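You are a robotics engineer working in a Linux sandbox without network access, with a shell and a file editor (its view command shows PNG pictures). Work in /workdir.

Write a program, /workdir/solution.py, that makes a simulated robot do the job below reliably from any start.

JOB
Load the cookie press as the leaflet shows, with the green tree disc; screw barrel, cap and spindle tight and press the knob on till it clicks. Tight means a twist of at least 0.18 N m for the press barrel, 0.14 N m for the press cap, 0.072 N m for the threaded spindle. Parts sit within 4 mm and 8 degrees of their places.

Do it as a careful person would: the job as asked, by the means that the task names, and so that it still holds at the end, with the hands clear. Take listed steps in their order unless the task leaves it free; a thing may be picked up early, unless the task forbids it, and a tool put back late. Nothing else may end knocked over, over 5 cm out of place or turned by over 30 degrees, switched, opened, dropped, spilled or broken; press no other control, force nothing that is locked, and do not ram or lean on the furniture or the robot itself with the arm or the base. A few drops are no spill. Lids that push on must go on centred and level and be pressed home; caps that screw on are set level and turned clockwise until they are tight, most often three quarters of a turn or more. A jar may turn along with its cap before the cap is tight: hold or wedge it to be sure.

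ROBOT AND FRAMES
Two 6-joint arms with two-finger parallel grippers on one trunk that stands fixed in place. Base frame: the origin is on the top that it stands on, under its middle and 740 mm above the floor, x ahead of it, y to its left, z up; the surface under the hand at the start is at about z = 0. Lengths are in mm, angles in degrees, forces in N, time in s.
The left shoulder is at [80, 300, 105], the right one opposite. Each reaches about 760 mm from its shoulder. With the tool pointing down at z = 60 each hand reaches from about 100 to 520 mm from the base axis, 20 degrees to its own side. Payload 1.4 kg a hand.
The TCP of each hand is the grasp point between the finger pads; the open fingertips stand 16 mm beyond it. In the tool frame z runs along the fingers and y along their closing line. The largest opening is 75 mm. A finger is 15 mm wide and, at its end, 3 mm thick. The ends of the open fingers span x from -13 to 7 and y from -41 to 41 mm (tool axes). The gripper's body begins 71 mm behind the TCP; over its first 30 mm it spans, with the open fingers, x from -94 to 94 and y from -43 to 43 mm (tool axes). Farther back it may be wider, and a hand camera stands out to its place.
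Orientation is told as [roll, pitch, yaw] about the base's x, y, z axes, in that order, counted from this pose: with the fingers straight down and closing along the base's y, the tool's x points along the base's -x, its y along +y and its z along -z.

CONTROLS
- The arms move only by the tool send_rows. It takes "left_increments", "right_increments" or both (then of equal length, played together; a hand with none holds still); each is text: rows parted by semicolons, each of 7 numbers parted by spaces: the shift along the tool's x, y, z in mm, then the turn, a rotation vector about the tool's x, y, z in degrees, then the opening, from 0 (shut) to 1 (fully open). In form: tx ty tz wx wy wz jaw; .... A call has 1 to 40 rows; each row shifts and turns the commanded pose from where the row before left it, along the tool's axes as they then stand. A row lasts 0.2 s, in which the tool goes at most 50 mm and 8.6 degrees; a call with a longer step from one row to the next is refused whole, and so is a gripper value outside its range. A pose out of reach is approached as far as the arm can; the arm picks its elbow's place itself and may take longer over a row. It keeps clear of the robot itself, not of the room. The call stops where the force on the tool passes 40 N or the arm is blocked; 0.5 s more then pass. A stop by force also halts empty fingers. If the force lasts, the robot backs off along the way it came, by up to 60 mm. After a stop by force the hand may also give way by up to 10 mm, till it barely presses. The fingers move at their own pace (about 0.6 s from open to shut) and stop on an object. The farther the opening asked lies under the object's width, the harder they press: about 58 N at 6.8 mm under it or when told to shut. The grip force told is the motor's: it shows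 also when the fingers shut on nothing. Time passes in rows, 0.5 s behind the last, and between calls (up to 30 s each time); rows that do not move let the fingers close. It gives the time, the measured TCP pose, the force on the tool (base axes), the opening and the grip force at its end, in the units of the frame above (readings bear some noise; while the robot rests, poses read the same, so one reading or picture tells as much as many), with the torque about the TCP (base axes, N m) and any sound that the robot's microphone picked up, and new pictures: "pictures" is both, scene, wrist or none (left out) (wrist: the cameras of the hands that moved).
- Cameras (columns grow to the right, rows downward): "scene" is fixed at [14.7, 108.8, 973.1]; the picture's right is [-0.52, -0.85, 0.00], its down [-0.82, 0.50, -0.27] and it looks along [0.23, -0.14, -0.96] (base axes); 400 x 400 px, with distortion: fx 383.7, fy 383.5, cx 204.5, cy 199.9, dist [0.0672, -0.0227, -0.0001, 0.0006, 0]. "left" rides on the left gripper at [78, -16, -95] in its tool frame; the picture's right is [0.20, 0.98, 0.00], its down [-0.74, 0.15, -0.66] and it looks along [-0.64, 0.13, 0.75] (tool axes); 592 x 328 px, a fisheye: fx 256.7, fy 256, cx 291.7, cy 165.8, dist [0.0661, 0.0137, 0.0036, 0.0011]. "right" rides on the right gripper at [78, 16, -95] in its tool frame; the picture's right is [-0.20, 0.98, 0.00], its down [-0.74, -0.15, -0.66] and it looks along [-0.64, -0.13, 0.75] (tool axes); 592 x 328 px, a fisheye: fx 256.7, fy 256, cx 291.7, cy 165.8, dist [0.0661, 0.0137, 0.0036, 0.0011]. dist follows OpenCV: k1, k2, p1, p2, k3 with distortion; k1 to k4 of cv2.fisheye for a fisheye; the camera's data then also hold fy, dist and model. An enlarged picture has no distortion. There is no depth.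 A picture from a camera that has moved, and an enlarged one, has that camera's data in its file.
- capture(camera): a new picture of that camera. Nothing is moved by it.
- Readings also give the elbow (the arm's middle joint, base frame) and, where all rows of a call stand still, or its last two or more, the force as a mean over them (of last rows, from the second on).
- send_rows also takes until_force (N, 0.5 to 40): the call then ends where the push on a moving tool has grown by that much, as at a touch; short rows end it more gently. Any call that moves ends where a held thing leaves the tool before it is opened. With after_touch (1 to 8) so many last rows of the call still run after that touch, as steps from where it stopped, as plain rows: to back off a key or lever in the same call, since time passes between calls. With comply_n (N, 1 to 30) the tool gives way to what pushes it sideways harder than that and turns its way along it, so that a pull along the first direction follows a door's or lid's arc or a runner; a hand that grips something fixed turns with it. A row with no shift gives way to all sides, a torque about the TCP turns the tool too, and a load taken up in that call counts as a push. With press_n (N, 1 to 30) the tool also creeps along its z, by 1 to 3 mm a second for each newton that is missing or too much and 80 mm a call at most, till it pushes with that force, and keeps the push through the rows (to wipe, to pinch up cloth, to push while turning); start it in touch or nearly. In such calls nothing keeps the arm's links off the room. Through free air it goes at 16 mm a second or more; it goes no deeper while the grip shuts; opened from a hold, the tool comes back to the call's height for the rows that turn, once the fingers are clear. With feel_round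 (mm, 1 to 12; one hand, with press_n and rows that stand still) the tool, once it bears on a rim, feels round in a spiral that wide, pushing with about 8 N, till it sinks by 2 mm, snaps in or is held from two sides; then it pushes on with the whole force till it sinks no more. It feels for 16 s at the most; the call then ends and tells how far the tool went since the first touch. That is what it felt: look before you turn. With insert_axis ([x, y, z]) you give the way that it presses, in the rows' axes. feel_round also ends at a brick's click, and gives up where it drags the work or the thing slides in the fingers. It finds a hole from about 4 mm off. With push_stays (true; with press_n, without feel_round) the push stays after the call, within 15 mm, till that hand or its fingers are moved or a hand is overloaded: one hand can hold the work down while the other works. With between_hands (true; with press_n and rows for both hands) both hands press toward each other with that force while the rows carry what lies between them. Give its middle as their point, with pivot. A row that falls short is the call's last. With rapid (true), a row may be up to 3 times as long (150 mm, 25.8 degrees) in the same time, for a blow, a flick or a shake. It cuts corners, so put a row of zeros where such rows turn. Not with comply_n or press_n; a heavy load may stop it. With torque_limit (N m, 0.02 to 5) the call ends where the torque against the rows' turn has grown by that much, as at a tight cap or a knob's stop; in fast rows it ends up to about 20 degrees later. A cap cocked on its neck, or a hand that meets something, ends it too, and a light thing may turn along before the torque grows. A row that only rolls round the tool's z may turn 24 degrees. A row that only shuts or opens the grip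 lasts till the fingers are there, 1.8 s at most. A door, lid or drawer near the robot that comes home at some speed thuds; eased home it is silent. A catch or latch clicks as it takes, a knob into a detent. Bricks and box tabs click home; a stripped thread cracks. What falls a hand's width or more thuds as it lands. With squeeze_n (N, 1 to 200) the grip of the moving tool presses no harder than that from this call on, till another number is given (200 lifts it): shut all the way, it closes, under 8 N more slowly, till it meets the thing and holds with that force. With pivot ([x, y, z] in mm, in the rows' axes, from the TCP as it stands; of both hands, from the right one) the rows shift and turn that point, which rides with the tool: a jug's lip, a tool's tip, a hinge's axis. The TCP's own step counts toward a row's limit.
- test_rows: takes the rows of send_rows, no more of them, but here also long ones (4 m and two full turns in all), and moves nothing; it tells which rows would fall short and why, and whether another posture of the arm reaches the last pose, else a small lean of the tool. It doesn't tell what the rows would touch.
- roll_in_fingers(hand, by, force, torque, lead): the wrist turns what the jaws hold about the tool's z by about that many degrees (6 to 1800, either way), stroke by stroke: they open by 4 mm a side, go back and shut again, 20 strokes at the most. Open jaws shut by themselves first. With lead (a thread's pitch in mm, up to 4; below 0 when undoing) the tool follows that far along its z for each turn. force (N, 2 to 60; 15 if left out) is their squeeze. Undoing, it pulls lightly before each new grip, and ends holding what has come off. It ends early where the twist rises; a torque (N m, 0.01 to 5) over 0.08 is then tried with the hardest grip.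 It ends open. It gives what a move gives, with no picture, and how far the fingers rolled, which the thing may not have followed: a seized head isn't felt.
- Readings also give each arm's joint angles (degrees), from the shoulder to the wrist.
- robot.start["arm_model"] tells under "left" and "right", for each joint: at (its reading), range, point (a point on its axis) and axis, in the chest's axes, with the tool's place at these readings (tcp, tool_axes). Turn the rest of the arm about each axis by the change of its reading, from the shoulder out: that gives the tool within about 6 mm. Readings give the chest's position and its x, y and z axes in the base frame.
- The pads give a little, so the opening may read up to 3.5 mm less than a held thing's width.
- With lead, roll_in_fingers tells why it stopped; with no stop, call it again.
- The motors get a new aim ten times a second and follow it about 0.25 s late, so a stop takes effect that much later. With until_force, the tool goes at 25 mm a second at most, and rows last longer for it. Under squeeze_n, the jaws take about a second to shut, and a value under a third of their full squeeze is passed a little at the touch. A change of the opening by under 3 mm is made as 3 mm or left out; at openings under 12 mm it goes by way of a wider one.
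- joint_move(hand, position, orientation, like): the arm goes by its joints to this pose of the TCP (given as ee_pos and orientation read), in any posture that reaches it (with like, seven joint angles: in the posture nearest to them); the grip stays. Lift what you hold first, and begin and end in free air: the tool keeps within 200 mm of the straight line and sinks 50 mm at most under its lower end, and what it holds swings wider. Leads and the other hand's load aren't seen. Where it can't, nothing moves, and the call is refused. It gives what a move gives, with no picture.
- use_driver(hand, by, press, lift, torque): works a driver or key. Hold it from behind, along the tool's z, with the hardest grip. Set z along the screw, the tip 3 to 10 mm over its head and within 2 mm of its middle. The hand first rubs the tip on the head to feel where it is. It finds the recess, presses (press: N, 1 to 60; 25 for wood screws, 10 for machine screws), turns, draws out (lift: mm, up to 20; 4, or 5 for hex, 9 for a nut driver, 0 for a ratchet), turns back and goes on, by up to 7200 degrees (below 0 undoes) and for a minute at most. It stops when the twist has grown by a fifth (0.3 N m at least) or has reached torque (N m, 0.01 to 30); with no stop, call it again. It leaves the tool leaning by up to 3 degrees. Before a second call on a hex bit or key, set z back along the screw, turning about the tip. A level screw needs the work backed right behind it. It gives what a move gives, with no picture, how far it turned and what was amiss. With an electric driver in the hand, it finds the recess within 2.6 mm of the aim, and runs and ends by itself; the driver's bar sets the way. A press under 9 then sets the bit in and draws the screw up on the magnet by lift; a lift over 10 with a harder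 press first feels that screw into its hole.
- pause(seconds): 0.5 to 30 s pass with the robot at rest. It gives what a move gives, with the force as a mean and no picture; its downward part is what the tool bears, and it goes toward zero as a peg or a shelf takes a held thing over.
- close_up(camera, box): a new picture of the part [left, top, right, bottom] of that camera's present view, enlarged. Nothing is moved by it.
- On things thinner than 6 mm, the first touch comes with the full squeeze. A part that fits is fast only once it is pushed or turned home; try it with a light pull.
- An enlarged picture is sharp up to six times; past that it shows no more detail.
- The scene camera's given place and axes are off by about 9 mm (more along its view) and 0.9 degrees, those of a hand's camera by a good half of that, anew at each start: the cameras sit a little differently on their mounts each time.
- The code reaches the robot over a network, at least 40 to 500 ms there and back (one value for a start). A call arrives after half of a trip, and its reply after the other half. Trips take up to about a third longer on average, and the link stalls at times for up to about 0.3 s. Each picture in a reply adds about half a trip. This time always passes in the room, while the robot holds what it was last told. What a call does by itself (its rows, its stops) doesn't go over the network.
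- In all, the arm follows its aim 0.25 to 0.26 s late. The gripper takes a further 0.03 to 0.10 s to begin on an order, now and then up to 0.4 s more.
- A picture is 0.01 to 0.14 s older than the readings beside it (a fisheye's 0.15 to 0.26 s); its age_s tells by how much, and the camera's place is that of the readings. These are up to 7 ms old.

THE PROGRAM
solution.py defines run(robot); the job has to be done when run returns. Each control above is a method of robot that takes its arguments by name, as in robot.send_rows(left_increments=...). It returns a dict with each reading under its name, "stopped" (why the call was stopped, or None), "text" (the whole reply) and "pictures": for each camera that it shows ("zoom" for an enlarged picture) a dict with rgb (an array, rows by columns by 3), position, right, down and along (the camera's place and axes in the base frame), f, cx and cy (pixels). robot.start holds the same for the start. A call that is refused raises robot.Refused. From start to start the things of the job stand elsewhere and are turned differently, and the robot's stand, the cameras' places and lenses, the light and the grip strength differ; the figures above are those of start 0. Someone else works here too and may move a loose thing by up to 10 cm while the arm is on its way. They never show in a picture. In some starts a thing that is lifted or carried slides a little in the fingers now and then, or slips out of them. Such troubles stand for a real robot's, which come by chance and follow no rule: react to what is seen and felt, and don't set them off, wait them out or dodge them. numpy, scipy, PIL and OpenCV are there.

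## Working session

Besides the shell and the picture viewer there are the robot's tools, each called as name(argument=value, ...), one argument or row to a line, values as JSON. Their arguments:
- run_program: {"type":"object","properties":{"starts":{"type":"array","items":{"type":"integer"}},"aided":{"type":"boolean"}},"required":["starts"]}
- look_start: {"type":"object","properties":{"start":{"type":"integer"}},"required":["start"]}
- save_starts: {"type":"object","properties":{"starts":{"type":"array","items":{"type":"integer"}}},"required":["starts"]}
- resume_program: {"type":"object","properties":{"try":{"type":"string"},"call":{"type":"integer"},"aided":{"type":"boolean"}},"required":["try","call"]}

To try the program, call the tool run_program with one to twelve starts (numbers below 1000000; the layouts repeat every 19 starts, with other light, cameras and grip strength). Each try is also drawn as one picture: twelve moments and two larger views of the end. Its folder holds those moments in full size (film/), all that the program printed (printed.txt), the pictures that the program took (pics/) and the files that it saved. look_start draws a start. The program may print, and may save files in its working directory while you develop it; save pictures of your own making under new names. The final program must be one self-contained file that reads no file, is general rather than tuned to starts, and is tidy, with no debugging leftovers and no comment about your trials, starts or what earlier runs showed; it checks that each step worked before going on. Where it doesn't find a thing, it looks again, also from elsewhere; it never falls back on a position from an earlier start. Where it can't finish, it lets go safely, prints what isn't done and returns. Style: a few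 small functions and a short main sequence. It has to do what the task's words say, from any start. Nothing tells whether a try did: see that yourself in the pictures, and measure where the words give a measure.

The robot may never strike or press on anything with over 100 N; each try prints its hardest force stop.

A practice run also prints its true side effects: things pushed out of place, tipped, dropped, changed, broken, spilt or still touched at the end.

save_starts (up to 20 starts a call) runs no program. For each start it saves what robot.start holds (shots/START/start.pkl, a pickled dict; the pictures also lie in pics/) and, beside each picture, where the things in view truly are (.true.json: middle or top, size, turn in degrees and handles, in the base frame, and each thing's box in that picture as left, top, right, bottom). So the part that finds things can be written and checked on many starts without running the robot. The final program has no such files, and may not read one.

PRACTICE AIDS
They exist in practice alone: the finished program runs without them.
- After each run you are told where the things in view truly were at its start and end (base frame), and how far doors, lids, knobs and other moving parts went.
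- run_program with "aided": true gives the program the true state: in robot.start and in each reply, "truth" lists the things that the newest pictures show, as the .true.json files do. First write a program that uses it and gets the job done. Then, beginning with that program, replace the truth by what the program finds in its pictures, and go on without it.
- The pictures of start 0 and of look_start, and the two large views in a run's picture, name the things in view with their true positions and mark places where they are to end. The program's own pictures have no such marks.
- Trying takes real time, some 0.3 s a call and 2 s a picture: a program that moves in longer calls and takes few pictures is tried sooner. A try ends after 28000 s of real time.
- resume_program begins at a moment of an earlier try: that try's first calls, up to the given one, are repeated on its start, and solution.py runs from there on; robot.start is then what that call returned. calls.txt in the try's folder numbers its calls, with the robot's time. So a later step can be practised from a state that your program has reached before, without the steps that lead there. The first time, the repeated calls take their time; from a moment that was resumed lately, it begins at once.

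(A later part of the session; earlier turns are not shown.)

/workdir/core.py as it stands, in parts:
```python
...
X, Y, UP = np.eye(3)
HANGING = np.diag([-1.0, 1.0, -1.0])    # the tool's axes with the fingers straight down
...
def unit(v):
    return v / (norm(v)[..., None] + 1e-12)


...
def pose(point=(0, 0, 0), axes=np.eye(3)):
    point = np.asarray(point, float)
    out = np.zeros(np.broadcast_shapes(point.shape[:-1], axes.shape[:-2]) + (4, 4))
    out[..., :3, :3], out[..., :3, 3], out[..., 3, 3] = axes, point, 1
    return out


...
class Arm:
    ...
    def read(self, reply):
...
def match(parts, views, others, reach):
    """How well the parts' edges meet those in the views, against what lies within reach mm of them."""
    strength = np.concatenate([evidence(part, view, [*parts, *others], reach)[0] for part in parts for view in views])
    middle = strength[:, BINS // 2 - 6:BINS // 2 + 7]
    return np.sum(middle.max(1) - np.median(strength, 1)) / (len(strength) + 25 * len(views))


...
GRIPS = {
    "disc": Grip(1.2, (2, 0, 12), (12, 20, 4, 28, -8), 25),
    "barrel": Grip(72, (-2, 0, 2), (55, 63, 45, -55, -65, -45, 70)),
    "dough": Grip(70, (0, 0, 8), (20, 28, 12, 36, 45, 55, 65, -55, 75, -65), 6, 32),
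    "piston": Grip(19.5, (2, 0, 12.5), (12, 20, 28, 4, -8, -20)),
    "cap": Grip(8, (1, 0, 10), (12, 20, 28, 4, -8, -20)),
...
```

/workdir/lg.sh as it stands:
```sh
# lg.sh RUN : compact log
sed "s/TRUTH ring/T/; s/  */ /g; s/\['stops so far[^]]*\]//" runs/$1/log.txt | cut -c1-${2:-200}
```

```bash
cd /workdir; cat t_ins.py; cat src/b_cam.py
```

```text
import glob,re,sys,numpy as np
from collections import defaultdict
out=defaultdict(list)
for f in sorted(sum([glob.glob(f'runs/{r}_start*/log.txt') for r in sys.argv[1:]],[])):
    L=open(f).read().split('\n'); part=None
    for i,l in enumerate(L):
        if l.startswith('>> put_in'): part=l.split()[3]; last=None; F=None
        if part and l.startswith(' #') and ' n' in l:
            m=re.search(r'F \[([^\]]*)\]',l); Fn=float(m.group(1).split(',')[2])
        if part and l.startswith('<< look') and L[i+1].startswith('<< astray'): last=L[i+1]; F=Fn
        if part and last and (l.startswith('<< vantages') or l.startswith('>> withdraw') or l.startswith('<< stroke')):
            a=re.findall(r'\[([^\]]*)\]',last); e=np.array(a[0].split(),float); t=a[1].split() if len(a)>1 else ['0']*3
            out[part].append(f"{f.split('start')[1][:-8]}:{e[0]:.1f}/{e[1]:.1f}/{e[2]:.1f}/F{F:.0f}/z{float(t[2]):.0f}"); part=None
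for p,v in out.items(): print(p,*v)
# ---------------------------------------------------------------- cameras

def camera_pose(picture):
    return pose(picture["position"], turn(turn_of(np.array([picture[key] for key in ("right", "down", "along")]).T)))


class View:
    """A hand camera's picture with the posture that it was taken in."""

    def __init__(self, arm, picture):
        self.arm, self.q, self.width, self.rgb = arm, arm.q, arm.width, picture["rgb"]
        self.focus = np.array([picture["f"], picture.get("fy", picture["f"])])
        self.centre = np.array([picture["cx"], picture["cy"]])
        self.fisheye = picture["dist"] if picture.get("model") == "fisheye" else None
        self.grain = self.focus[0] / arm.lens["f"] / 2 if self.fisheye is None else 1.0
        self.other = None       # the other arm, if its hand is in view
        self.place()

    def place(self, drift=np.eye(4)):
        self.__dict__.pop("fingers", None)
        self.tool = drift @ self.arm.links.forward(self.q + self.arm.offsets)[0]
        self.frame = self.tool @ self.arm.mount
        self.eye = self.frame[:3, 3]

    def bend(self, off_axis):
        return np.polyval(np.append(self.fisheye[::-1], 1), off_axis ** 2)

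    def project(self, points):
        local = (points - self.eye) @ self.frame[:3, :3]
        side = norm(local[..., :2]) + 1e-9
        off_axis = np.arctan2(side, local[..., 2])
        if self.fisheye is None:
            radius = np.tan(np.minimum(off_axis, 1.5))
        else:
            radius = off_axis * self.bend(off_axis)
        return self.centre + self.focus * local[..., :2] * (radius / side)[..., None]

    def rays(self, pixels):
        """Directions of sight in the camera's own axes."""
        flat = (pixels - self.centre) / self.focus
        radius = norm(flat)[..., None]
        off_axis = np.arctan(radius)
        if self.fisheye is not None:
            for _ in range(12):
                off_axis = radius / self.bend(off_axis)
        return np.concatenate([unit(flat) * np.sin(off_axis), np.cos(off_axis)], -1)

    def inside(self, pixels, border=2):
        return np.all((pixels > border) & (pixels < np.array(self.rgb.shape[1::-1]) - 1 - border), -1)

    @cached_property
    def fingers(self):
        """The pixels that the fingers cover."""
        mask = np.zeros(self.rgb.shape[:2], np.uint8)
        fingers = list(carry(self.tool, finger_corners(self.width + 1.5)))
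        if self.other:
            both = carry(self.other.tool, finger_corners(self.other.width))
            fingers.append(min(both, key=lambda cuts: norm(cuts[0, 0] - self.eye)))
        for cuts in self.project(np.array(fingers)):
            for lower, upper in zip(cuts, cuts[1:]):
                corners = np.concatenate([lower, upper]).clip(-9000, 9000)
                cv2.fillConvexPoly(mask, cv2.convexHull(corners.astype(np.int32)), 1)
        return ndimage.distance_transform_edt(1 - mask) < 0.012 * self.focus[0] if mask.any() else mask > 0

    def clear(self, pixels):
        """Which pixels lie in the picture and beside the fingers."""
        inside = self.inside(pixels)
        columns, rows = np.moveaxis(np.where(inside[..., None], pixels + 0.5, 0).astype(int), -1, 0)
        return inside & ~self.fingers[rows, columns]

    @cached_property
    def tones(self):
        """Brightness and two hues, on scales that shade and colour cast only shift."""
        red, green, blue = np.moveaxis(np.log(self.rgb + np.float32(12)), -1, 0)
        return np.stack([(red + green + blue) / 3, 1.5 * (red - green), 1.2 * (green - blue)], -1)

    def slopes(self, blur):
        """The tones' steps to the right and downward, at a blur in pixels."""
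        smooth = cv2.GaussianBlur(self.tones, (0, 0), blur) * np.float32(2.5 * blur / 8)
        return cv2.Sobel(smooth, -1, 1, 0), cv2.Sobel(smooth, -1, 0, 1)
```

```bash
cd /workdir; sh lg.sh 035_start69 175 | grep " fit " | sed -n '/f175_082/,/f190_097/p'; cd runs/035_start69; python ../../mont.py ../../tmp/m.png 1 0.8 f180_087*.jpg f185_092*.jpg
```

```text
 fit f175_082_ring register [0.35, 0.35] at [214.1 -40.7 1.9] moved [ 0.4 -1.6 -1.7] tilt 0.2 by 0.2 | T [222. -34. 11.] t0 y-100
 fit f175_083_barrel measure_load [0.33, 0.33] at [215.2 -38.9 33.2] moved [-0.3 0.4 0.8] tilt 0.5 by 0.3 | T [ 0. 0. 83.] t2 y121
 fit f175_084_barrel register [0.43, 0.43] at [214.2 -36.5 35.3] moved [-1.1 2.5 2. ] tilt 0.5 by 0.1 | T [ 0. 0. 83.] t2 y121
 fit f175_085_ring find_press [0.34, 0.36] at [213.6 -39.6 3.7] moved [ 0.1 -0.3 1.2] tilt 1.4 by 1.4 | T [222. -34. 11.] t0 y-100
 fit f180_086_ring register [0.35, 0.35] at [214.8 -41.2 1.7] moved [ 0.7 -1.9 -2. ] tilt 0.1 by 0.1 | T [222. -34. 11.] t0 y-100
 fit f180_087_barrel measure_load [0.31, 0.36] at [214.9 -38.6 22.7] moved [ 0.8 0.7 -8. ] tilt 0.4 by 0.4 | T [ 1. 0. 81.] t1 y121
 fit f180_088_barrel register [0.41, 0.4] at [214.4 -36.6 24.5] moved [-0.8 1.9 1.8] tilt 0.0 by 0.3 | T [ 1. 0. 81.] t1 y121
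 fit f180_089_ring find_press [0.36, 0.36] at [214. -39.3 3.7] moved [-0.1 0. 0.9] tilt 0.2 by 0.2 | T [222. -34. 11.] t0 y-100
 fit f185_090_ring register [0.35, 0.35] at [214.4 -41. 2. ] moved [ 0.5 -1.7 -1.7] tilt 0.2 by 0.2 | T [222. -34. 11.] t0 y-100
 fit f185_091_barrel measure_load [0.28, 0.3] at [214.5 -40.2 31.3] moved [-0.3 0.1 -0. ] tilt 0.6 by 0.7 | T [ 0. -1. 89.] t2 y121
 fit f185_092_barrel register [0.31, 0.42] at [213.8 -36.7 42.4] moved [-2. 3.7 11.2] tilt 1.0 by 1.4 | T [ 0. -1. 89.] t2 y121
 fit f185_093_ring find_press [0.3, 0.28] at [212.6 -33.3 1.3] moved [-1.5 6. -1.7] tilt 0.6 by 0.6 | T [222. -34. 11.] t0 y-100
 fit f190_094_ring register [0.37, 0.36] at [213.8 -42. -6.5] moved [ 1.6 -8.7 -7.7] tilt 0.9 by 0.9 | T [222. -34. 11.] t0 y-100
 fit f190_095_barrel measure_load [0.29, 0.3] at [213.6 -33.5 29.9] moved [1.4 0.3 1.2] tilt 0.4 by 0.5 | T [-2. 5. 86.] t2 y122
 fit f190_096_barrel register [0.37, 0.43] at [211.5 -25.8 36.6] moved [-3.6 8.1 6.7] tilt 1.7 by 1.7 | T [-2. 5. 86.] t2 y122
 fit f190_097_ring find_press [0.31, 0.31] at [212.6 -31.6 3. ] moved [0.2 1.6 0.4] tilt 0.2 by 0.2 | T [222. -34. 11.] t0 y-100
```

View /workdir/tmp/m.png

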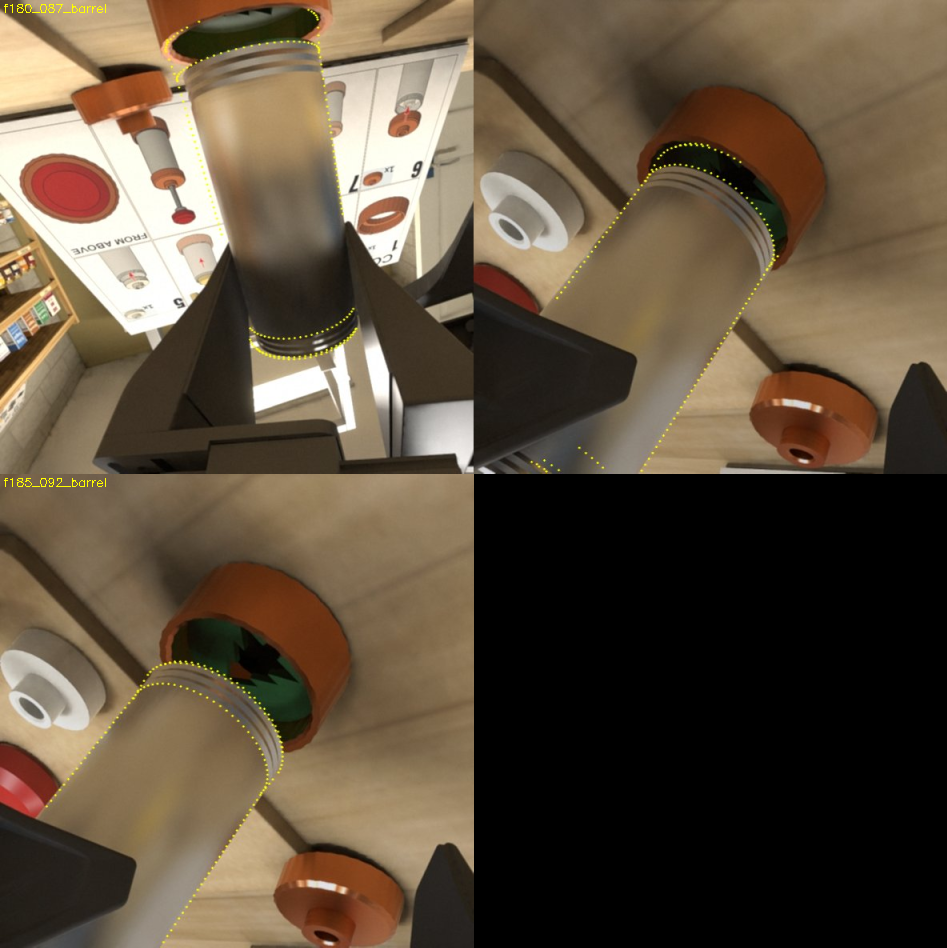

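```bash
cd /workdir; cat > t_desc.py <<'EOF'
import glob,re,sys,numpy as np
from core import *
from collections import defaultdict
out=defaultdict(list)
pat=re.compile(r' #(\d+) \S+ ([lr]) n(\d+) +(\{.*\})? ?(\[.*?\]) (\[.*?\]) F (\[.*?\])')
for f in sorted(sum([glob.glob(f'runs/{r}_start*/log.txt') for r in sys.argv[1:]],[])):
    L=open(f).read().split('\n'); part=None
    for i,l in enumerate(L):
        if l.startswith('>> put_in'): part,hand=l.split()[3:5]; T=None
        m=pat.match(l)
        if part and m and m[2]==hand[0]:
            new=pose(eval(m[5]),Rotation.from_euler('xyz',eval(m[6]),degrees=True).as_matrix()@HANGING)
            if T is not None and L[i-1].startswith('<< astray') and L[i-2].startswith('<< astray') and new[2,3]<T[2,3]-3:
                foot=np.linalg.inv(T)@np.r_[T[:3,3]-GRIPS[part].height*UP,1]
                d=(new@foot-T@foot)[:3]; base=np.array([60,300 if hand=='left' else -300]); u=unit(T[:2,3]-base); v=np.array([-u[1],u[0]])
                out[part].append(f"{f.split('start')[1][:-8]}:({d[:2]@u:.1f},{d[:2]@v:.1f},{d[2]:.0f})F{eval(m[7])[2]:.0f}")
            T=new
        if l.startswith(('<< assemble','>> withdraw')): part=None
for p,v in out.items(): print(p,*v)
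EOF
python t_desc.py 033 035
```

```text
barrel 47:(1.0,-0.6,-10)F4 47:(2.1,-1.5,-10)F5 47:(-0.2,-0.3,-12)F5 48:(-0.3,-1.2,-12)F3 50:(0.2,-2.7,-13)F6 51:(-0.7,-1.1,-11)F4 53:(2.2,4.3,-3)F7 53:(0.6,5.5,-6)F7 53:(0.5,1.6,-10)F5 55:(0.1,-0.7,-11)F5 56:(-0.2,0.5,-11)F4 57:(-1.2,-1.0,-11)F3 58:(-0.9,-1.3,-10)F4 60:(1.2,0.1,-9)F5 62:(1.0,0.4,-12)F6 63:(0.1,-0.6,-11)F6 66:(2.4,-0.5,-12)F6 68:(-0.1,-0.8,-7)F4 69:(2.5,-2.8,-9)F7 69:(0.6,-1.1,-12)F4 69:(1.7,-0.1,-12)F5 69:(1.0,0.0,-12)F4 69:(3.4,0.7,-7)F5 69:(-0.5,-2.1,-11)F4 69:(2.3,-0.2,-9)F5 71:(1.0,4.3,-6)F6 71:(1.3,3.2,-6)F5 71:(2.3,1.2,-6)F6 71:(1.2,1.6,-10)F4
dough 47:(-0.4,-0.3,-16)F3 48:(-1.3,-0.2,-20)F1 50:(-0.5,0.1,-21)F3 51:(-1.3,0.7,-20)F3 53:(-0.2,0.4,-20)F4 55:(-0.4,0.4,-19)F3 56:(-0.0,0.1,-17)F4 57:(-3.0,0.7,-21)F3 58:(-1.2,-0.1,-19)F3 60:(0.4,0.1,-18)F3 62:(-1.5,0.4,-17)F3 63:(-2.0,0.4,-21)F3
piston 47:(-0.3,0.4,-21)F3 48:(-0.3,-0.0,-20)F3 50:(0.3,0.4,-20)F2 51:(-1.0,0.2,-19)F2 53:(0.2,0.4,-18)F2 55:(-0.9,0.8,-19)F2 56:(0.0,-0.4,-21)F3 57:(1.1,1.0,-19)F2 58:(-0.1,0.8,-18)F2 60:(-0.2,0.4,-22)F2 62:(-0.5,0.1,-22)F3
cap 47:(1.1,0.6,-19)F5 48:(-0.9,-0.1,-19)F7 50:(-0.9,1.1,-20)F6 51:(0.2,1.1,-20)F5 53:(-1.0,0.5,-19)F5 55:(-1.2,0.0,-20)F7 56:(-1.1,0.2,-18)F8 57:(-0.2,0.5,-18)F4 58:(0.2,-0.4,-19)F6 60:(0.2,-0.2,-17)F2 62:(-0.4,0.8,-18)F4
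spindle 47:(1.6,-0.6,-7)F10 48:(-2.3,-0.3,-7)F7 48:(-0.7,0.8,-7)F9 50:(-0.7,1.0,-7)F8 51:(1.3,1.0,-9)F11 53:(-1.2,1.3,-7)F9 55:(-0.7,-0.1,-7)F5 56:(-0.4,1.5,-9)F7 57:(1.3,1.1,-7)F10 58:(-0.2,1.0,-7)F7 60:(0.2,0.4,-7)F9 62:(-0.3,1.4,-10)F7 62:(-1.0,1.0,-9)F7
knob 47:(0.5,-0.3,-16)F7 48:(-0.6,1.2,-18)F10 50:(0.9,0.4,-16)F5 51:(1.4,-0.7,-16)F6 53:(0.4,-0.1,-16)F7 55:(0.2,-0.5,-17)F6 56:(0.4,-0.9,-17)F6 57:(-0.5,0.3,-18)F2 58:(14.1,0.3,-8)F10 58:(9.4,0.5,-12)F9 60:(0.9,0.9,-15)F5 62:(-0.1,-0.2,-16)F6
```

```bash
cd /workdir; python t_ins.py 029 033; for s in 47 48 53 62; do echo == $s; sh lg.sh 033_start$s 140 | grep "put_in\|<< astray\|^!!" | awk '/put_in/{p=$4} /put_in|!!/{print; next} p=="barrel"||p=="spindle"{print}' | cut -c4- | tr '\n' ';' | sed 's/astray //g; s/ y[-0-9]*//g'; echo; done
```

```text
disc 34:0.9/0.5/0.8/F1/z31 35:0.5/-0.1/0.5/F-2/z29 36:0.5/-0.1/0.7/F-0/z29 37:0.5/-1.4/0.1/F-1/z28 38:0.7/-2.8/0.2/F1/z27 39:1.7/-0.8/0.3/F1/z28 40:1.0/-0.0/0.1/F-0/z30 41:2.8/0.3/2.2/F-1/z31 42:0.4/-0.1/0.4/F0/z30 43:0.9/0.5/0.1/F2/z31 44:0.6/0.7/0.4/F-2/z30 45:0.7/-0.2/0.6/F-2/z29 47:1.3/-0.5/0.1/F2/z29 48:0.5/0.8/0.1/F1/z30 50:0.1/-0.2/0.3/F-1/z29 51:0.3/0.2/0.4/F1/z31 53:0.7/-1.9/0.4/F1/z27 55:0.7/0.7/0.2/F1/z31 56:0.4/-0.4/0.6/F1/z29 57:1.1/-0.3/0.4/F1/z29 58:0.5/1.1/0.2/F-2/z32 60:0.4/1.4/0.4/F0/z32 62:0.9/-0.5/0.2/F0/z29 63:0.5/0.3/0.1/F-1/z30
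barrel 34:0.9/-1.9/0.3/F4/z70 35:2.6/1.4/1.3/F7/z74 35:1.2/-1.7/0.8/F4/z70 36:1.9/-1.8/0.8/F4/z70 37:2.8/-2.1/1.3/F3/z74 37:1.3/-1.7/1.7/F3/z70 38:0.7/-2.8/0.8/F5/z70 39:2.6/-3.4/0.6/F5/z70 40:1.5/-1.4/0.8/F4/z70 41:0.3/-1.0/0.3/F5/z70 42:1.7/-3.0/0.4/F1/z70 43:0.5/-1.0/0.8/F7/z70 44:0.3/-1.2/0.4/F4/z70 45:1.6/-2.1/1.4/F6/z70 47:0.8/-3.0/0.9/F5/z70 48:0.6/-1.3/0.3/F3/z70 50:0.7/-2.7/1.3/F6/z70 51:1.3/-1.9/0.5/F4/z70 53:1.1/-3.2/0.2/F5/z70 55:0.1/-3.0/0.7/F5/z70 56:1.0/-1.8/0.3/F4/z70 57:1.4/-4.4/0.2/F3/z70 58:0.7/-1.9/0.2/F4/z70 60:1.7/-2.6/1.6/F5/z70 62:0.5/-3.0/0.5/F6/z70 63:0.5/-2.0/0.6/F6/z70
dough 34:1.6/1.5/0.0/F2/z98 35:1.6/-2.2/0.3/F2/z96 36:4.5/-2.0/1.3/F2/z94 37:3.6/-0.4/0.5/F1/z98 38:3.6/2.0/2.6/F3/z146 38:3.2/-1.2/1.3/F2/z101 39:1.1/-0.5/0.4/F2/z100 40:1.0/1.8/0.6/F2/z99 41:3.3/0.7/2.9/F1/z146 41:1.9/0.4/1.4/F3/z92 42:2.0/-3.7/0.2/F2/z98 43:2.7/-1.3/0.8/F2/z99 44:2.1/0.9/1.4/F2/z100 45:1.1/-2.7/1.2/F2/z97 47:1.8/0.1/2.0/F2/z101 48:1.8/-2.2/0.8/F2/z97 50:1.6/-0.6/0.5/F2/z98 51:1.7/-0.9/0.8/F1/z97 53:0.9/-2.5/0.2/F2/z93 55:0.2/-1.3/0.4/F2/z97 56:1.8/0.1/0.7/F2/z98 57:1.6/-0.9/1.8/F1/z85 58:0.8/-0.6/0.4/F2/z99 60:16.1/16.2/12.3/F3/z179 60:7.3/-2.0/3.7/F2/z92 62:4.8/0.7/1.5/F2/z101 63:4.0/-1.7/0.7/F2/z97
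piston 34:1.6/-2.8/2.0/F3/z102 35:2.1/0.9/3.4/F2/z104 36:1.8/-0.6/7.7/F4/z102 37:0.6/-0.9/0.2/F3/z103 38:1.3/-1.0/0.8/F2/z105 39:0.5/-1.5/0.7/F3/z102 40:1.6/-2.2/1.9/F3/z102 41:3.1/-2.4/1.7/F3/z103 42:1.5/-2.6/1.4/F3/z102 43:1.1/-1.1/0.4/F3/z116 43:1.1/-1.4/0.3/F3/z115 43:1.4/-1.4/1.2/F3/z102 44:0.9/-1.0/0.6/F3/z102 45:2.8/-3.5/1.8/F3/z101 47:0.9/-1.9/0.5/F3/z102 48:3.1/-2.8/2.0/F3/z102 50:0.7/-0.3/0.7/F3/z103 51:1.5/-1.1/0.9/F3/z103 53:0.6/-0.5/0.5/F2/z103 55:1.2/-2.6/0.5/F4/z101 56:0.7/-2.6/0.2/F3/z101 57:2.9/-3.5/2.3/F3/z102 58:1.2/-2.8/1.3/F3/z101 60:0.4/-1.8/0.3/F3/z102 62:0.6/-1.1/0.2/F3/z102
cap 34:1.1/-1.0/0.8/F3/z123 35:1.1/-0.8/0.9/F3/z123 36:1.7/-1.1/0.4/F2/z124 37:1.6/-1.6/0.3/F5/z123 38:1.2/-1.4/0.4/F6/z123 39:1.2/-0.9/0.9/F6/z123 40:1.6/-0.6/0.3/F8/z123 41:0.8/-1.1/0.7/F4/z123 42:1.2/-1.3/0.8/F7/z123 43:1.3/-1.7/0.1/F4/z123 44:1.2/-2.3/0.2/F4/z123 45:1.1/-0.9/1.0/F9/z123 47:0.5/-0.5/0.1/F5/z123 48:1.1/-0.6/0.5/F7/z123 50:1.0/-1.5/0.4/F6/z124 51:1.3/-1.6/0.7/F5/z123 53:1.4/-1.1/0.3/F5/z123 55:0.6/-1.0/0.1/F7/z123 56:1.5/-1.6/0.4/F8/z123 57:1.3/-1.4/0.1/F4/z123 58:1.4/-0.8/0.2/F6/z123 60:0.9/-0.3/0.7/F2/z124 62:2.3/-2.4/0.2/F4/z123
spindle 34:0.6/-0.0/0.3/F9/z182 35:0.7/-0.6/0.5/F9/z182 36:1.2/-0.7/0.9/F6/z182 37:0.3/1.4/0.4/F9/z182 38:0.7/-3.5/0.6/F7/z182 39:0.4/0.9/0.4/F7/z182 40:0.9/-0.5/0.4/F8/z182 41:0.8/0.1/0.1/F7/z182 42:0.4/-0.6/0.1/F4/z190 43:0.0/-0.2/0.2/F10/z182 44:0.8/-1.4/0.4/F11/z182 44:2.5/0.9/0.4/F1/z187 45:0.3/-0.3/0.5/F11/z182 47:1.5/0.6/1.4/F10/z182 48:1.1/-0.4/1.7/F9/z182 50:0.6/-0.1/0.1/F8/z182 51:0.2/-0.1/0.2/F11/z182 53:0.8/-0.4/0.5/F9/z182 55:0.6/-0.2/0.3/F5/z182 56:0.6/-1.8/0.4/F7/z182 57:0.2/-0.4/0.3/F10/z182 58:0.6/-0.8/0.2/F7/z182 60:0.4/-0.2/0.4/F9/z182 62:0.3/-0.3/0.3/F7/z182
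knob 34:0.2/-0.3/0.9/F4/z220 35:0.3/-0.0/0.9/F6/z220 36:0.2/0.1/0.4/F2/z220 37:0.3/-0.2/0.3/F4/z220 39:0.2/0.1/0.8/F5/z220 40:0.3/-0.0/0.1/F7/z220 41:0.8/-0.3/0.3/F7/z219 42:0.6/-0.1/0.3/F5/z220 43:0.8/-0.8/1.0/F4/z220 44:0.1/-0.1/0.2/F2/z220 45:0.7/0.0/0.4/F6/z220 47:0.8/-0.8/0.8/F6/z220 48:0.8/-0.5/1.0/F9/z219 50:0.5/-0.1/0.2/F6/z220 51:0.8/-0.0/0.3/F5/z220 53:0.5/0.5/0.1/F5/z220 55:0.5/0.2/1.5/F7/z220 56:0.3/-0.1/0.3/F4/z220 57:1.1/-1.4/0.9/F2/z220 58:0.8/0.2/1.5/F6/z220 60:0.3/0.1/0.1/F3/z220 62:0.6/-0.9/1.2/F7/z220
== 47
put_in 44 disc left;put_in 108 barrel left;[ 2.4 24.5 0.8] | T [-2. 2. 96.] t2;[ 4.6 13.6 2. ] | T [-2. 3. 95.] t2;[ 1.8 -0.5 1.1] | T [-3. 0. 81.] t4;[ 1.8 -0.9 0.6] | T [-2. 0. 80.] t4;[ 0.9 -0.3 0.2] | T [-3. 0. 81.] t4;[ 0.6 -0.5 0.4] | T [-3. 0. 81.] t4;[ 0.6 26.5 0.4] | T [-3. 0. 81.] t4;[ 4.9 -2.8 1.6] | T [-4. 1. 71.] t4;[5.2 1.3 3.6] | T [-4. 1. 82.] t5;[ 4.5 -4.2 4.3] | T [-4. 1. 82.] t5;[ 2.2 -1.9 0.6] | T [-2. 2. 86.] t1;[ 1.5 -0.4 0.9] | T [ 1. 1. 87.] t1;[5.3 3.7 0.4] | T [-1. 1. 88.] t1;[ 1.1 -0.7 0.7] | T [-3. -4. 83.] t1;[ 1.1 26.3 0.7] | T [-3. -4. 83.] t1;[ 8.2 -1.5 0.3] | T [-2. -5. 75.] t0;[7.5 3.2 1.3] | T [-2. -4. 85.] t0;[ 7.7 -1.5 1.2] | T [-2. -4. 85.] t0;[4.3 3.9 0.5] | T [ 0. 1. 87.] t1;[ 1.2 -0.4 0.5] | T [-1. -3. 83.] t1;[2.4 1.6 0.7] | T [-2. -4. 84.] t1;[ 0.6 -0.7 1. ] | T [-2. -2. 81.] t1;[ 0.6 26.3 1. ] | T [-2. -2. 81.] t1;[ 0.8 -3. 0.9] | T [-1. 0. 70.] t1;[ 3.1 -0.8 1.9] | T [ 0. 0. 69.] t0;put_in 265 dough left;put_in 298 piston right;put_in 342 cap right;put_in 450 spindle right;[ 1.9 25.1 0.2] | T [ -3. -1. 212.] t1;[ 5. 23.9 1.8] | T [ -3. -1. 212.] t1;[ 1.6 -0.5 1.1] | T [ 0. 2. 187.] t1;[ 0.6 -0. 0.4] | T [ -2. 1. 188.] t1;[ 0.6 136. 0.4] | T [ -2. 1. 188.] t1;[1.5 0.6 1.4] | T [ -2. 1. 182.] t1;[ 0.9 -2. 1.8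] | T [ 0. 0. 181.] t0;put_in 693 knob left;The press is loaded, tight and has its knob on.;
== 48
put_in 48 disc left;barrel: the barrel is not where it should be;barrel: the barrel is not where it should be;put_in 168 barrel left;[ 1.2 24.7 0.7] | T [-1. 0. 95.] t2;[ 2.1 15.2 1.9] | T [-1. 0. 96.] t2;[ 2.3 -1.3 0.9] | T [ 1. 0. 80.] t0;[1.7 2.2 0.9] | T [-1. -1. 83.] t0;[0.8 0.5 0.4] | T [ 0. 0. 81.] t1;[ 0.8 27.5 0.4] | T [ 0. 0. 81.] t1;[ 0.6 -1.3 0.3] | T [-1. 0. 70.] t1;[ 2.8 -0.5 0.9] | T [ 0. 0. 69.] t0;put_in 267 dough left;put_in 315 piston right;put_in 344 cap right;spindle: the spindle is not where it should be;spindle: the spindle is not where it should be;spindle: the spindle is not where it should be;put_in 558 spindle right;[ 0.6 26.5 0.2] | T [ 0. -1. 211.] t1;[ 3.1 20.8 0.5] | T [ 0. -1. 211.] t1;[ 0.3 -0.5 0. ] | T [ 0. 2. 189.] t1;[ 0.3 135.5 0. ] | T [ 0. 2. 189.] t1;[ 2. -0.2 0.9] | T [ -1. 1. 182.] t1;[4.1 5.5 0.9] | T [ 2. 4. 190.] t1;[4.9 0.6 0.4] | T [ 2. 4. 190.] t1;[ 1.9 -0.5 0.4] | T [ 0. 2. 190.] t1;[1.8 1.3 0.1] | T [ 0. 0. 190.] t1;[ 2.9 -0.5 0.6] | T [ 1. 3. 189.] t1;[0.6 0.3 0.5] | T [ 0. 1. 189.] t1;[ 0.6 136.3 0.5] | T [ 0. 1. 189.] t1;[ 1.1 -0.4 1.7] | T [ -2. 1. 182.] t1;[ 1.2 -2.1 1.4] | T [ 0. 0. 181.] t0;put_in 807 knob right;The press is loaded, tight and has its knob on.;
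== 53
put_in 46 disc left;put_in 71 barrel right;[ 0.4 25.9 0.6] | T [ 0. 5. 96.] t2;[ 5.7 17.8 2.3] | T [ 0. 5. 96.] t2;[4. 1. 1.] | T [ 0. 1. 78.] t3;[ 0.3 -1.4 0.3] | T [-3. -1. 76.] t4;[ 0.3 25.6 0.3] | T [-3. -1. 76.] t4;[2.5 3.8 2.2] | T [-1. -1. 74.] t3;[3.6 5. 2.7] | T [ 0. -2. 78.] t3;[3.4 0.7 2.8] | T [ 0. -2. 79.] t3;[ 2. -0.6 0.5] | T [-3. -1. 78.] t1;[0.6 0.8 0.6] | T [-2. 0. 80.] t0;[ 0.6 27.8 0.6] | T [-2. 0. 80.] t0;[3.8 6.1 1.8] | T [-3. 0. 74.] t2;[3.7 9.2 0.3] | T [ 0. -1. 81.] t0;[3.9 4.4 0.3] | T [ 0. -1. 81.] t0;[ 3.9 -2. 1.3] | T [-4. -4. 77.] t0;[2. 0.4 0.8] | T [ 0. 0. 80.] t1;[2.3 1.7 1.3] | T [-2. 1. 81.] t0;[1.2 0.1 0.2] | T [-2. -1. 79.] t1;[0.5 0.2 0.2] | T [-1. 1. 79.] t1;[ 0.5 27.2 0.2] | T [-1. 1. 79.] t1;[ 1.1 -3.2 0.2] | T [ 0. 0. 70.] t0;[3.8 0.3 1.8] | T [ 0. 0. 69.] t0;put_in 214 dough left;put_in 256 piston right;put_in 294 cap right;put_in 382 spindle right;[ 1. 24.8 0.3] | T [ -2. -1. 210.] t1;[ 2.7 22.2 0.6] | T [ -2. -1. 211.] t1;[3.2 1.6 0.8] | T [ 1. 2. 191.] t1;[ 1.5 -0.9 0.4] | T [ -2. 0. 188.] t1;[1.3 2.1 0.1] | T [ -1. 2. 190.] t1;[ 0.3 -0.7 0.3] | T [ -1. 1. 188.] t1;[ 0.3 135.3 0.3] | T [ -1. 1. 188.] t1;[ 0.8 -0.4 0.5] | T [ -3. 0. 182.] t1;[ 0.1 -1.9 1.4] | T [ 0. 0. 181.] t0;put_in 618 knob left;The press is loaded, tight and has its knob on.;
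== 62
put_in 47 disc left;barrel: the barrel is not where it should be;barrel: the barrel is not where it should be;put_in 202 barrel left;[ 0.5 25.2 0.4] | T [-1. 2. 96.] t1;[ 1.3 17. 0.8] | T [-1. 1. 97.] t1;[ 0.8 -0.2 0.2] | T [-1. 0. 80.] t1;[ 1.8 -0.2 0.7] | T [-2. 1. 80.] t1;[ 4.1 -1.3 1.1] | T [ 0. 3. 79.] t2;[ 1.7 -0.5 0.5] | T [-1. 1. 80.] t1;[ 1.3 -0.1 0.1] | T [-1. 1. 80.] t1;[2.2 1.4 0.2] | T [ 0. -2. 81.] t1;[ 2.2 28.4 0.2] | T [ 0. -2. 81.] t1;[ 0.5 -3. 0.5] | T [-1. 0. 70.] t1;[3.4 0. 1.4] | T [ 0. 0. 69.] t0;barrel: the barrel doesn't get tight;[ 3.4 -4.9 1.6] | T [ 0. 0. 65.] t0;barrel: the barrel doesn't get tight;[ 3.5 -4.9 1.7] | T [ 0. 0. 65.] t0;barrel: the barrel doesn't get tight;[ 3.5 -4.6 1.4] | T [ 0. 0. 65.] t0;put_in 481 dough left;put_in 516 piston right;put_in 560 cap right;put_in 657 spindle right;[ 1.4 25.2 0.6] | T [ -3. -1. 211.] t2;[ 1.2 21.5 0.5] | T [ -3. -1. 211.] t2;[ 3.9 -1.7 2.3] | T [ 0. -3. 189.] t2;[3. 1.4 1.2] | T [ -1. -1. 192.] t1;[ 0.9 -0.8 0.3] | T [ 1. -3. 190.] t1;[ 2.2 -1.3 0.5] | T [ 0. -3. 189.] t1;[1.3 1.2 0.3] | T [ -1. 0. 192.] t1;[1.4 1.2 0.7] | T [ -1. -2. 192.] t1;[ 1.4 137.2 0.7] | T [ -1. -2. 192.] t1;[ 2.2 -0.9 0.5] | T [ -1. -2. 182.] t1;[5.2 4.2 1.4] | T [ -1. 1. 192.] t1;[4.1 1.3 1.6] | T [ -1. 1. 192.] t1;[ 2.9 -2.3 1.4] | T [ -2. -3. 188.] t2;[ 0.7 -0.9 0.2] | T [ 0. -1. 190.] t1;[ 1.1 -0.3 0.2] | T [ 1. -2. 191.] t1;[4.6 0.1 1. ] | T [ 0. -4. 191.] t1;[ 0.9 -0.3 0.4] | T [ 0. -2. 191.] t1;[ 0.9 135.7 0.4] | T [ 0. -2. 191.] t1;[ 0.3 -0.3 0.3] | T [ -1. -2. 182.] t1;[ 0.2 -1.7 1.2] | T [ 0. 0. 181.] t0;put_in 929 knob right;The press is loaded, tight and has its knob on.;
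```

```bash
cd /workdir; for s in 66 68 75; do echo == $s; cat runs/034_start$s/printed.txt; done; wc -l runs/034_start66/calls.txt; ls runs/034_start66/pics | wc -l
```

```text
== 66
The barrel is tight: it took 0.23 N m.
The cap is tight: it took 0.20 N m.
spindle: the spindle is not where it should be
spindle: the spindle is not where it should be
spindle: the spindle sits 0 mm high, 15 mm aside and 18 degrees askew
spindle: the spindle is not where it should be
spindle: the spindle is not where it should be
spindle: the spindle is not where it should be
spindle: the spindle is not where it should be
spindle: the spindle is not where it should be
spindle: the spindle is not where it should be
The spindle is tight: it took 0.16 N m.
knob: the knob is not where it should be
knob: the knob has swung in the fingers
knob: the left arm was stopped (out of reach)
while withdrawing: the left arm was stopped (out of reach)
knob: the left arm was stopped (out of reach)
while withdrawing: the left arm was stopped (out of reach)
while clearing the left hand: the left arm was stopped (out of reach)
knob: the knob has swung in the fingers
while clearing the left hand: the knob is not where it should be
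The press is loaded, tight and has its knob on.
== 68
The barrel is tight: it took 0.24 N m.
cap: the cap is not where it should be
cap: the cap is not where it should be
cap: the cap is not where it should be
cap: the cap is not where it should be
cap: the cap is not where it should be
cap: the cap is not where it should be
cap: the cap sits 2 mm high, 5 mm aside and 27 degrees askew
cap: the cap sits 8 mm high, 2 mm aside and 12 degrees askew
cap: the cap has swung in the fingers
cap: the cap has swung in the fingers
cap: the cap doesn't go in
cap: there is no room to grip the cap as it lies
Stopped: gave up on the cap. Not done: cap, spindle, knob.
== 75
The barrel is tight: it took 0.26 N m.
piston: the right arm was stopped (out of reach)
piston: the right arm was stopped (stopped in row 6 (right hand): the arm was blocked (arm near the robot's body); the commanded pose is now the measured one)
cap: the cap is not where it should be
The cap is tight: it took 0.20 N m.
The spindle is tight: it took 0.19 N m.
The press is loaded, tight and has its knob on.
1359 runs/034_start66/calls.txt
848
```

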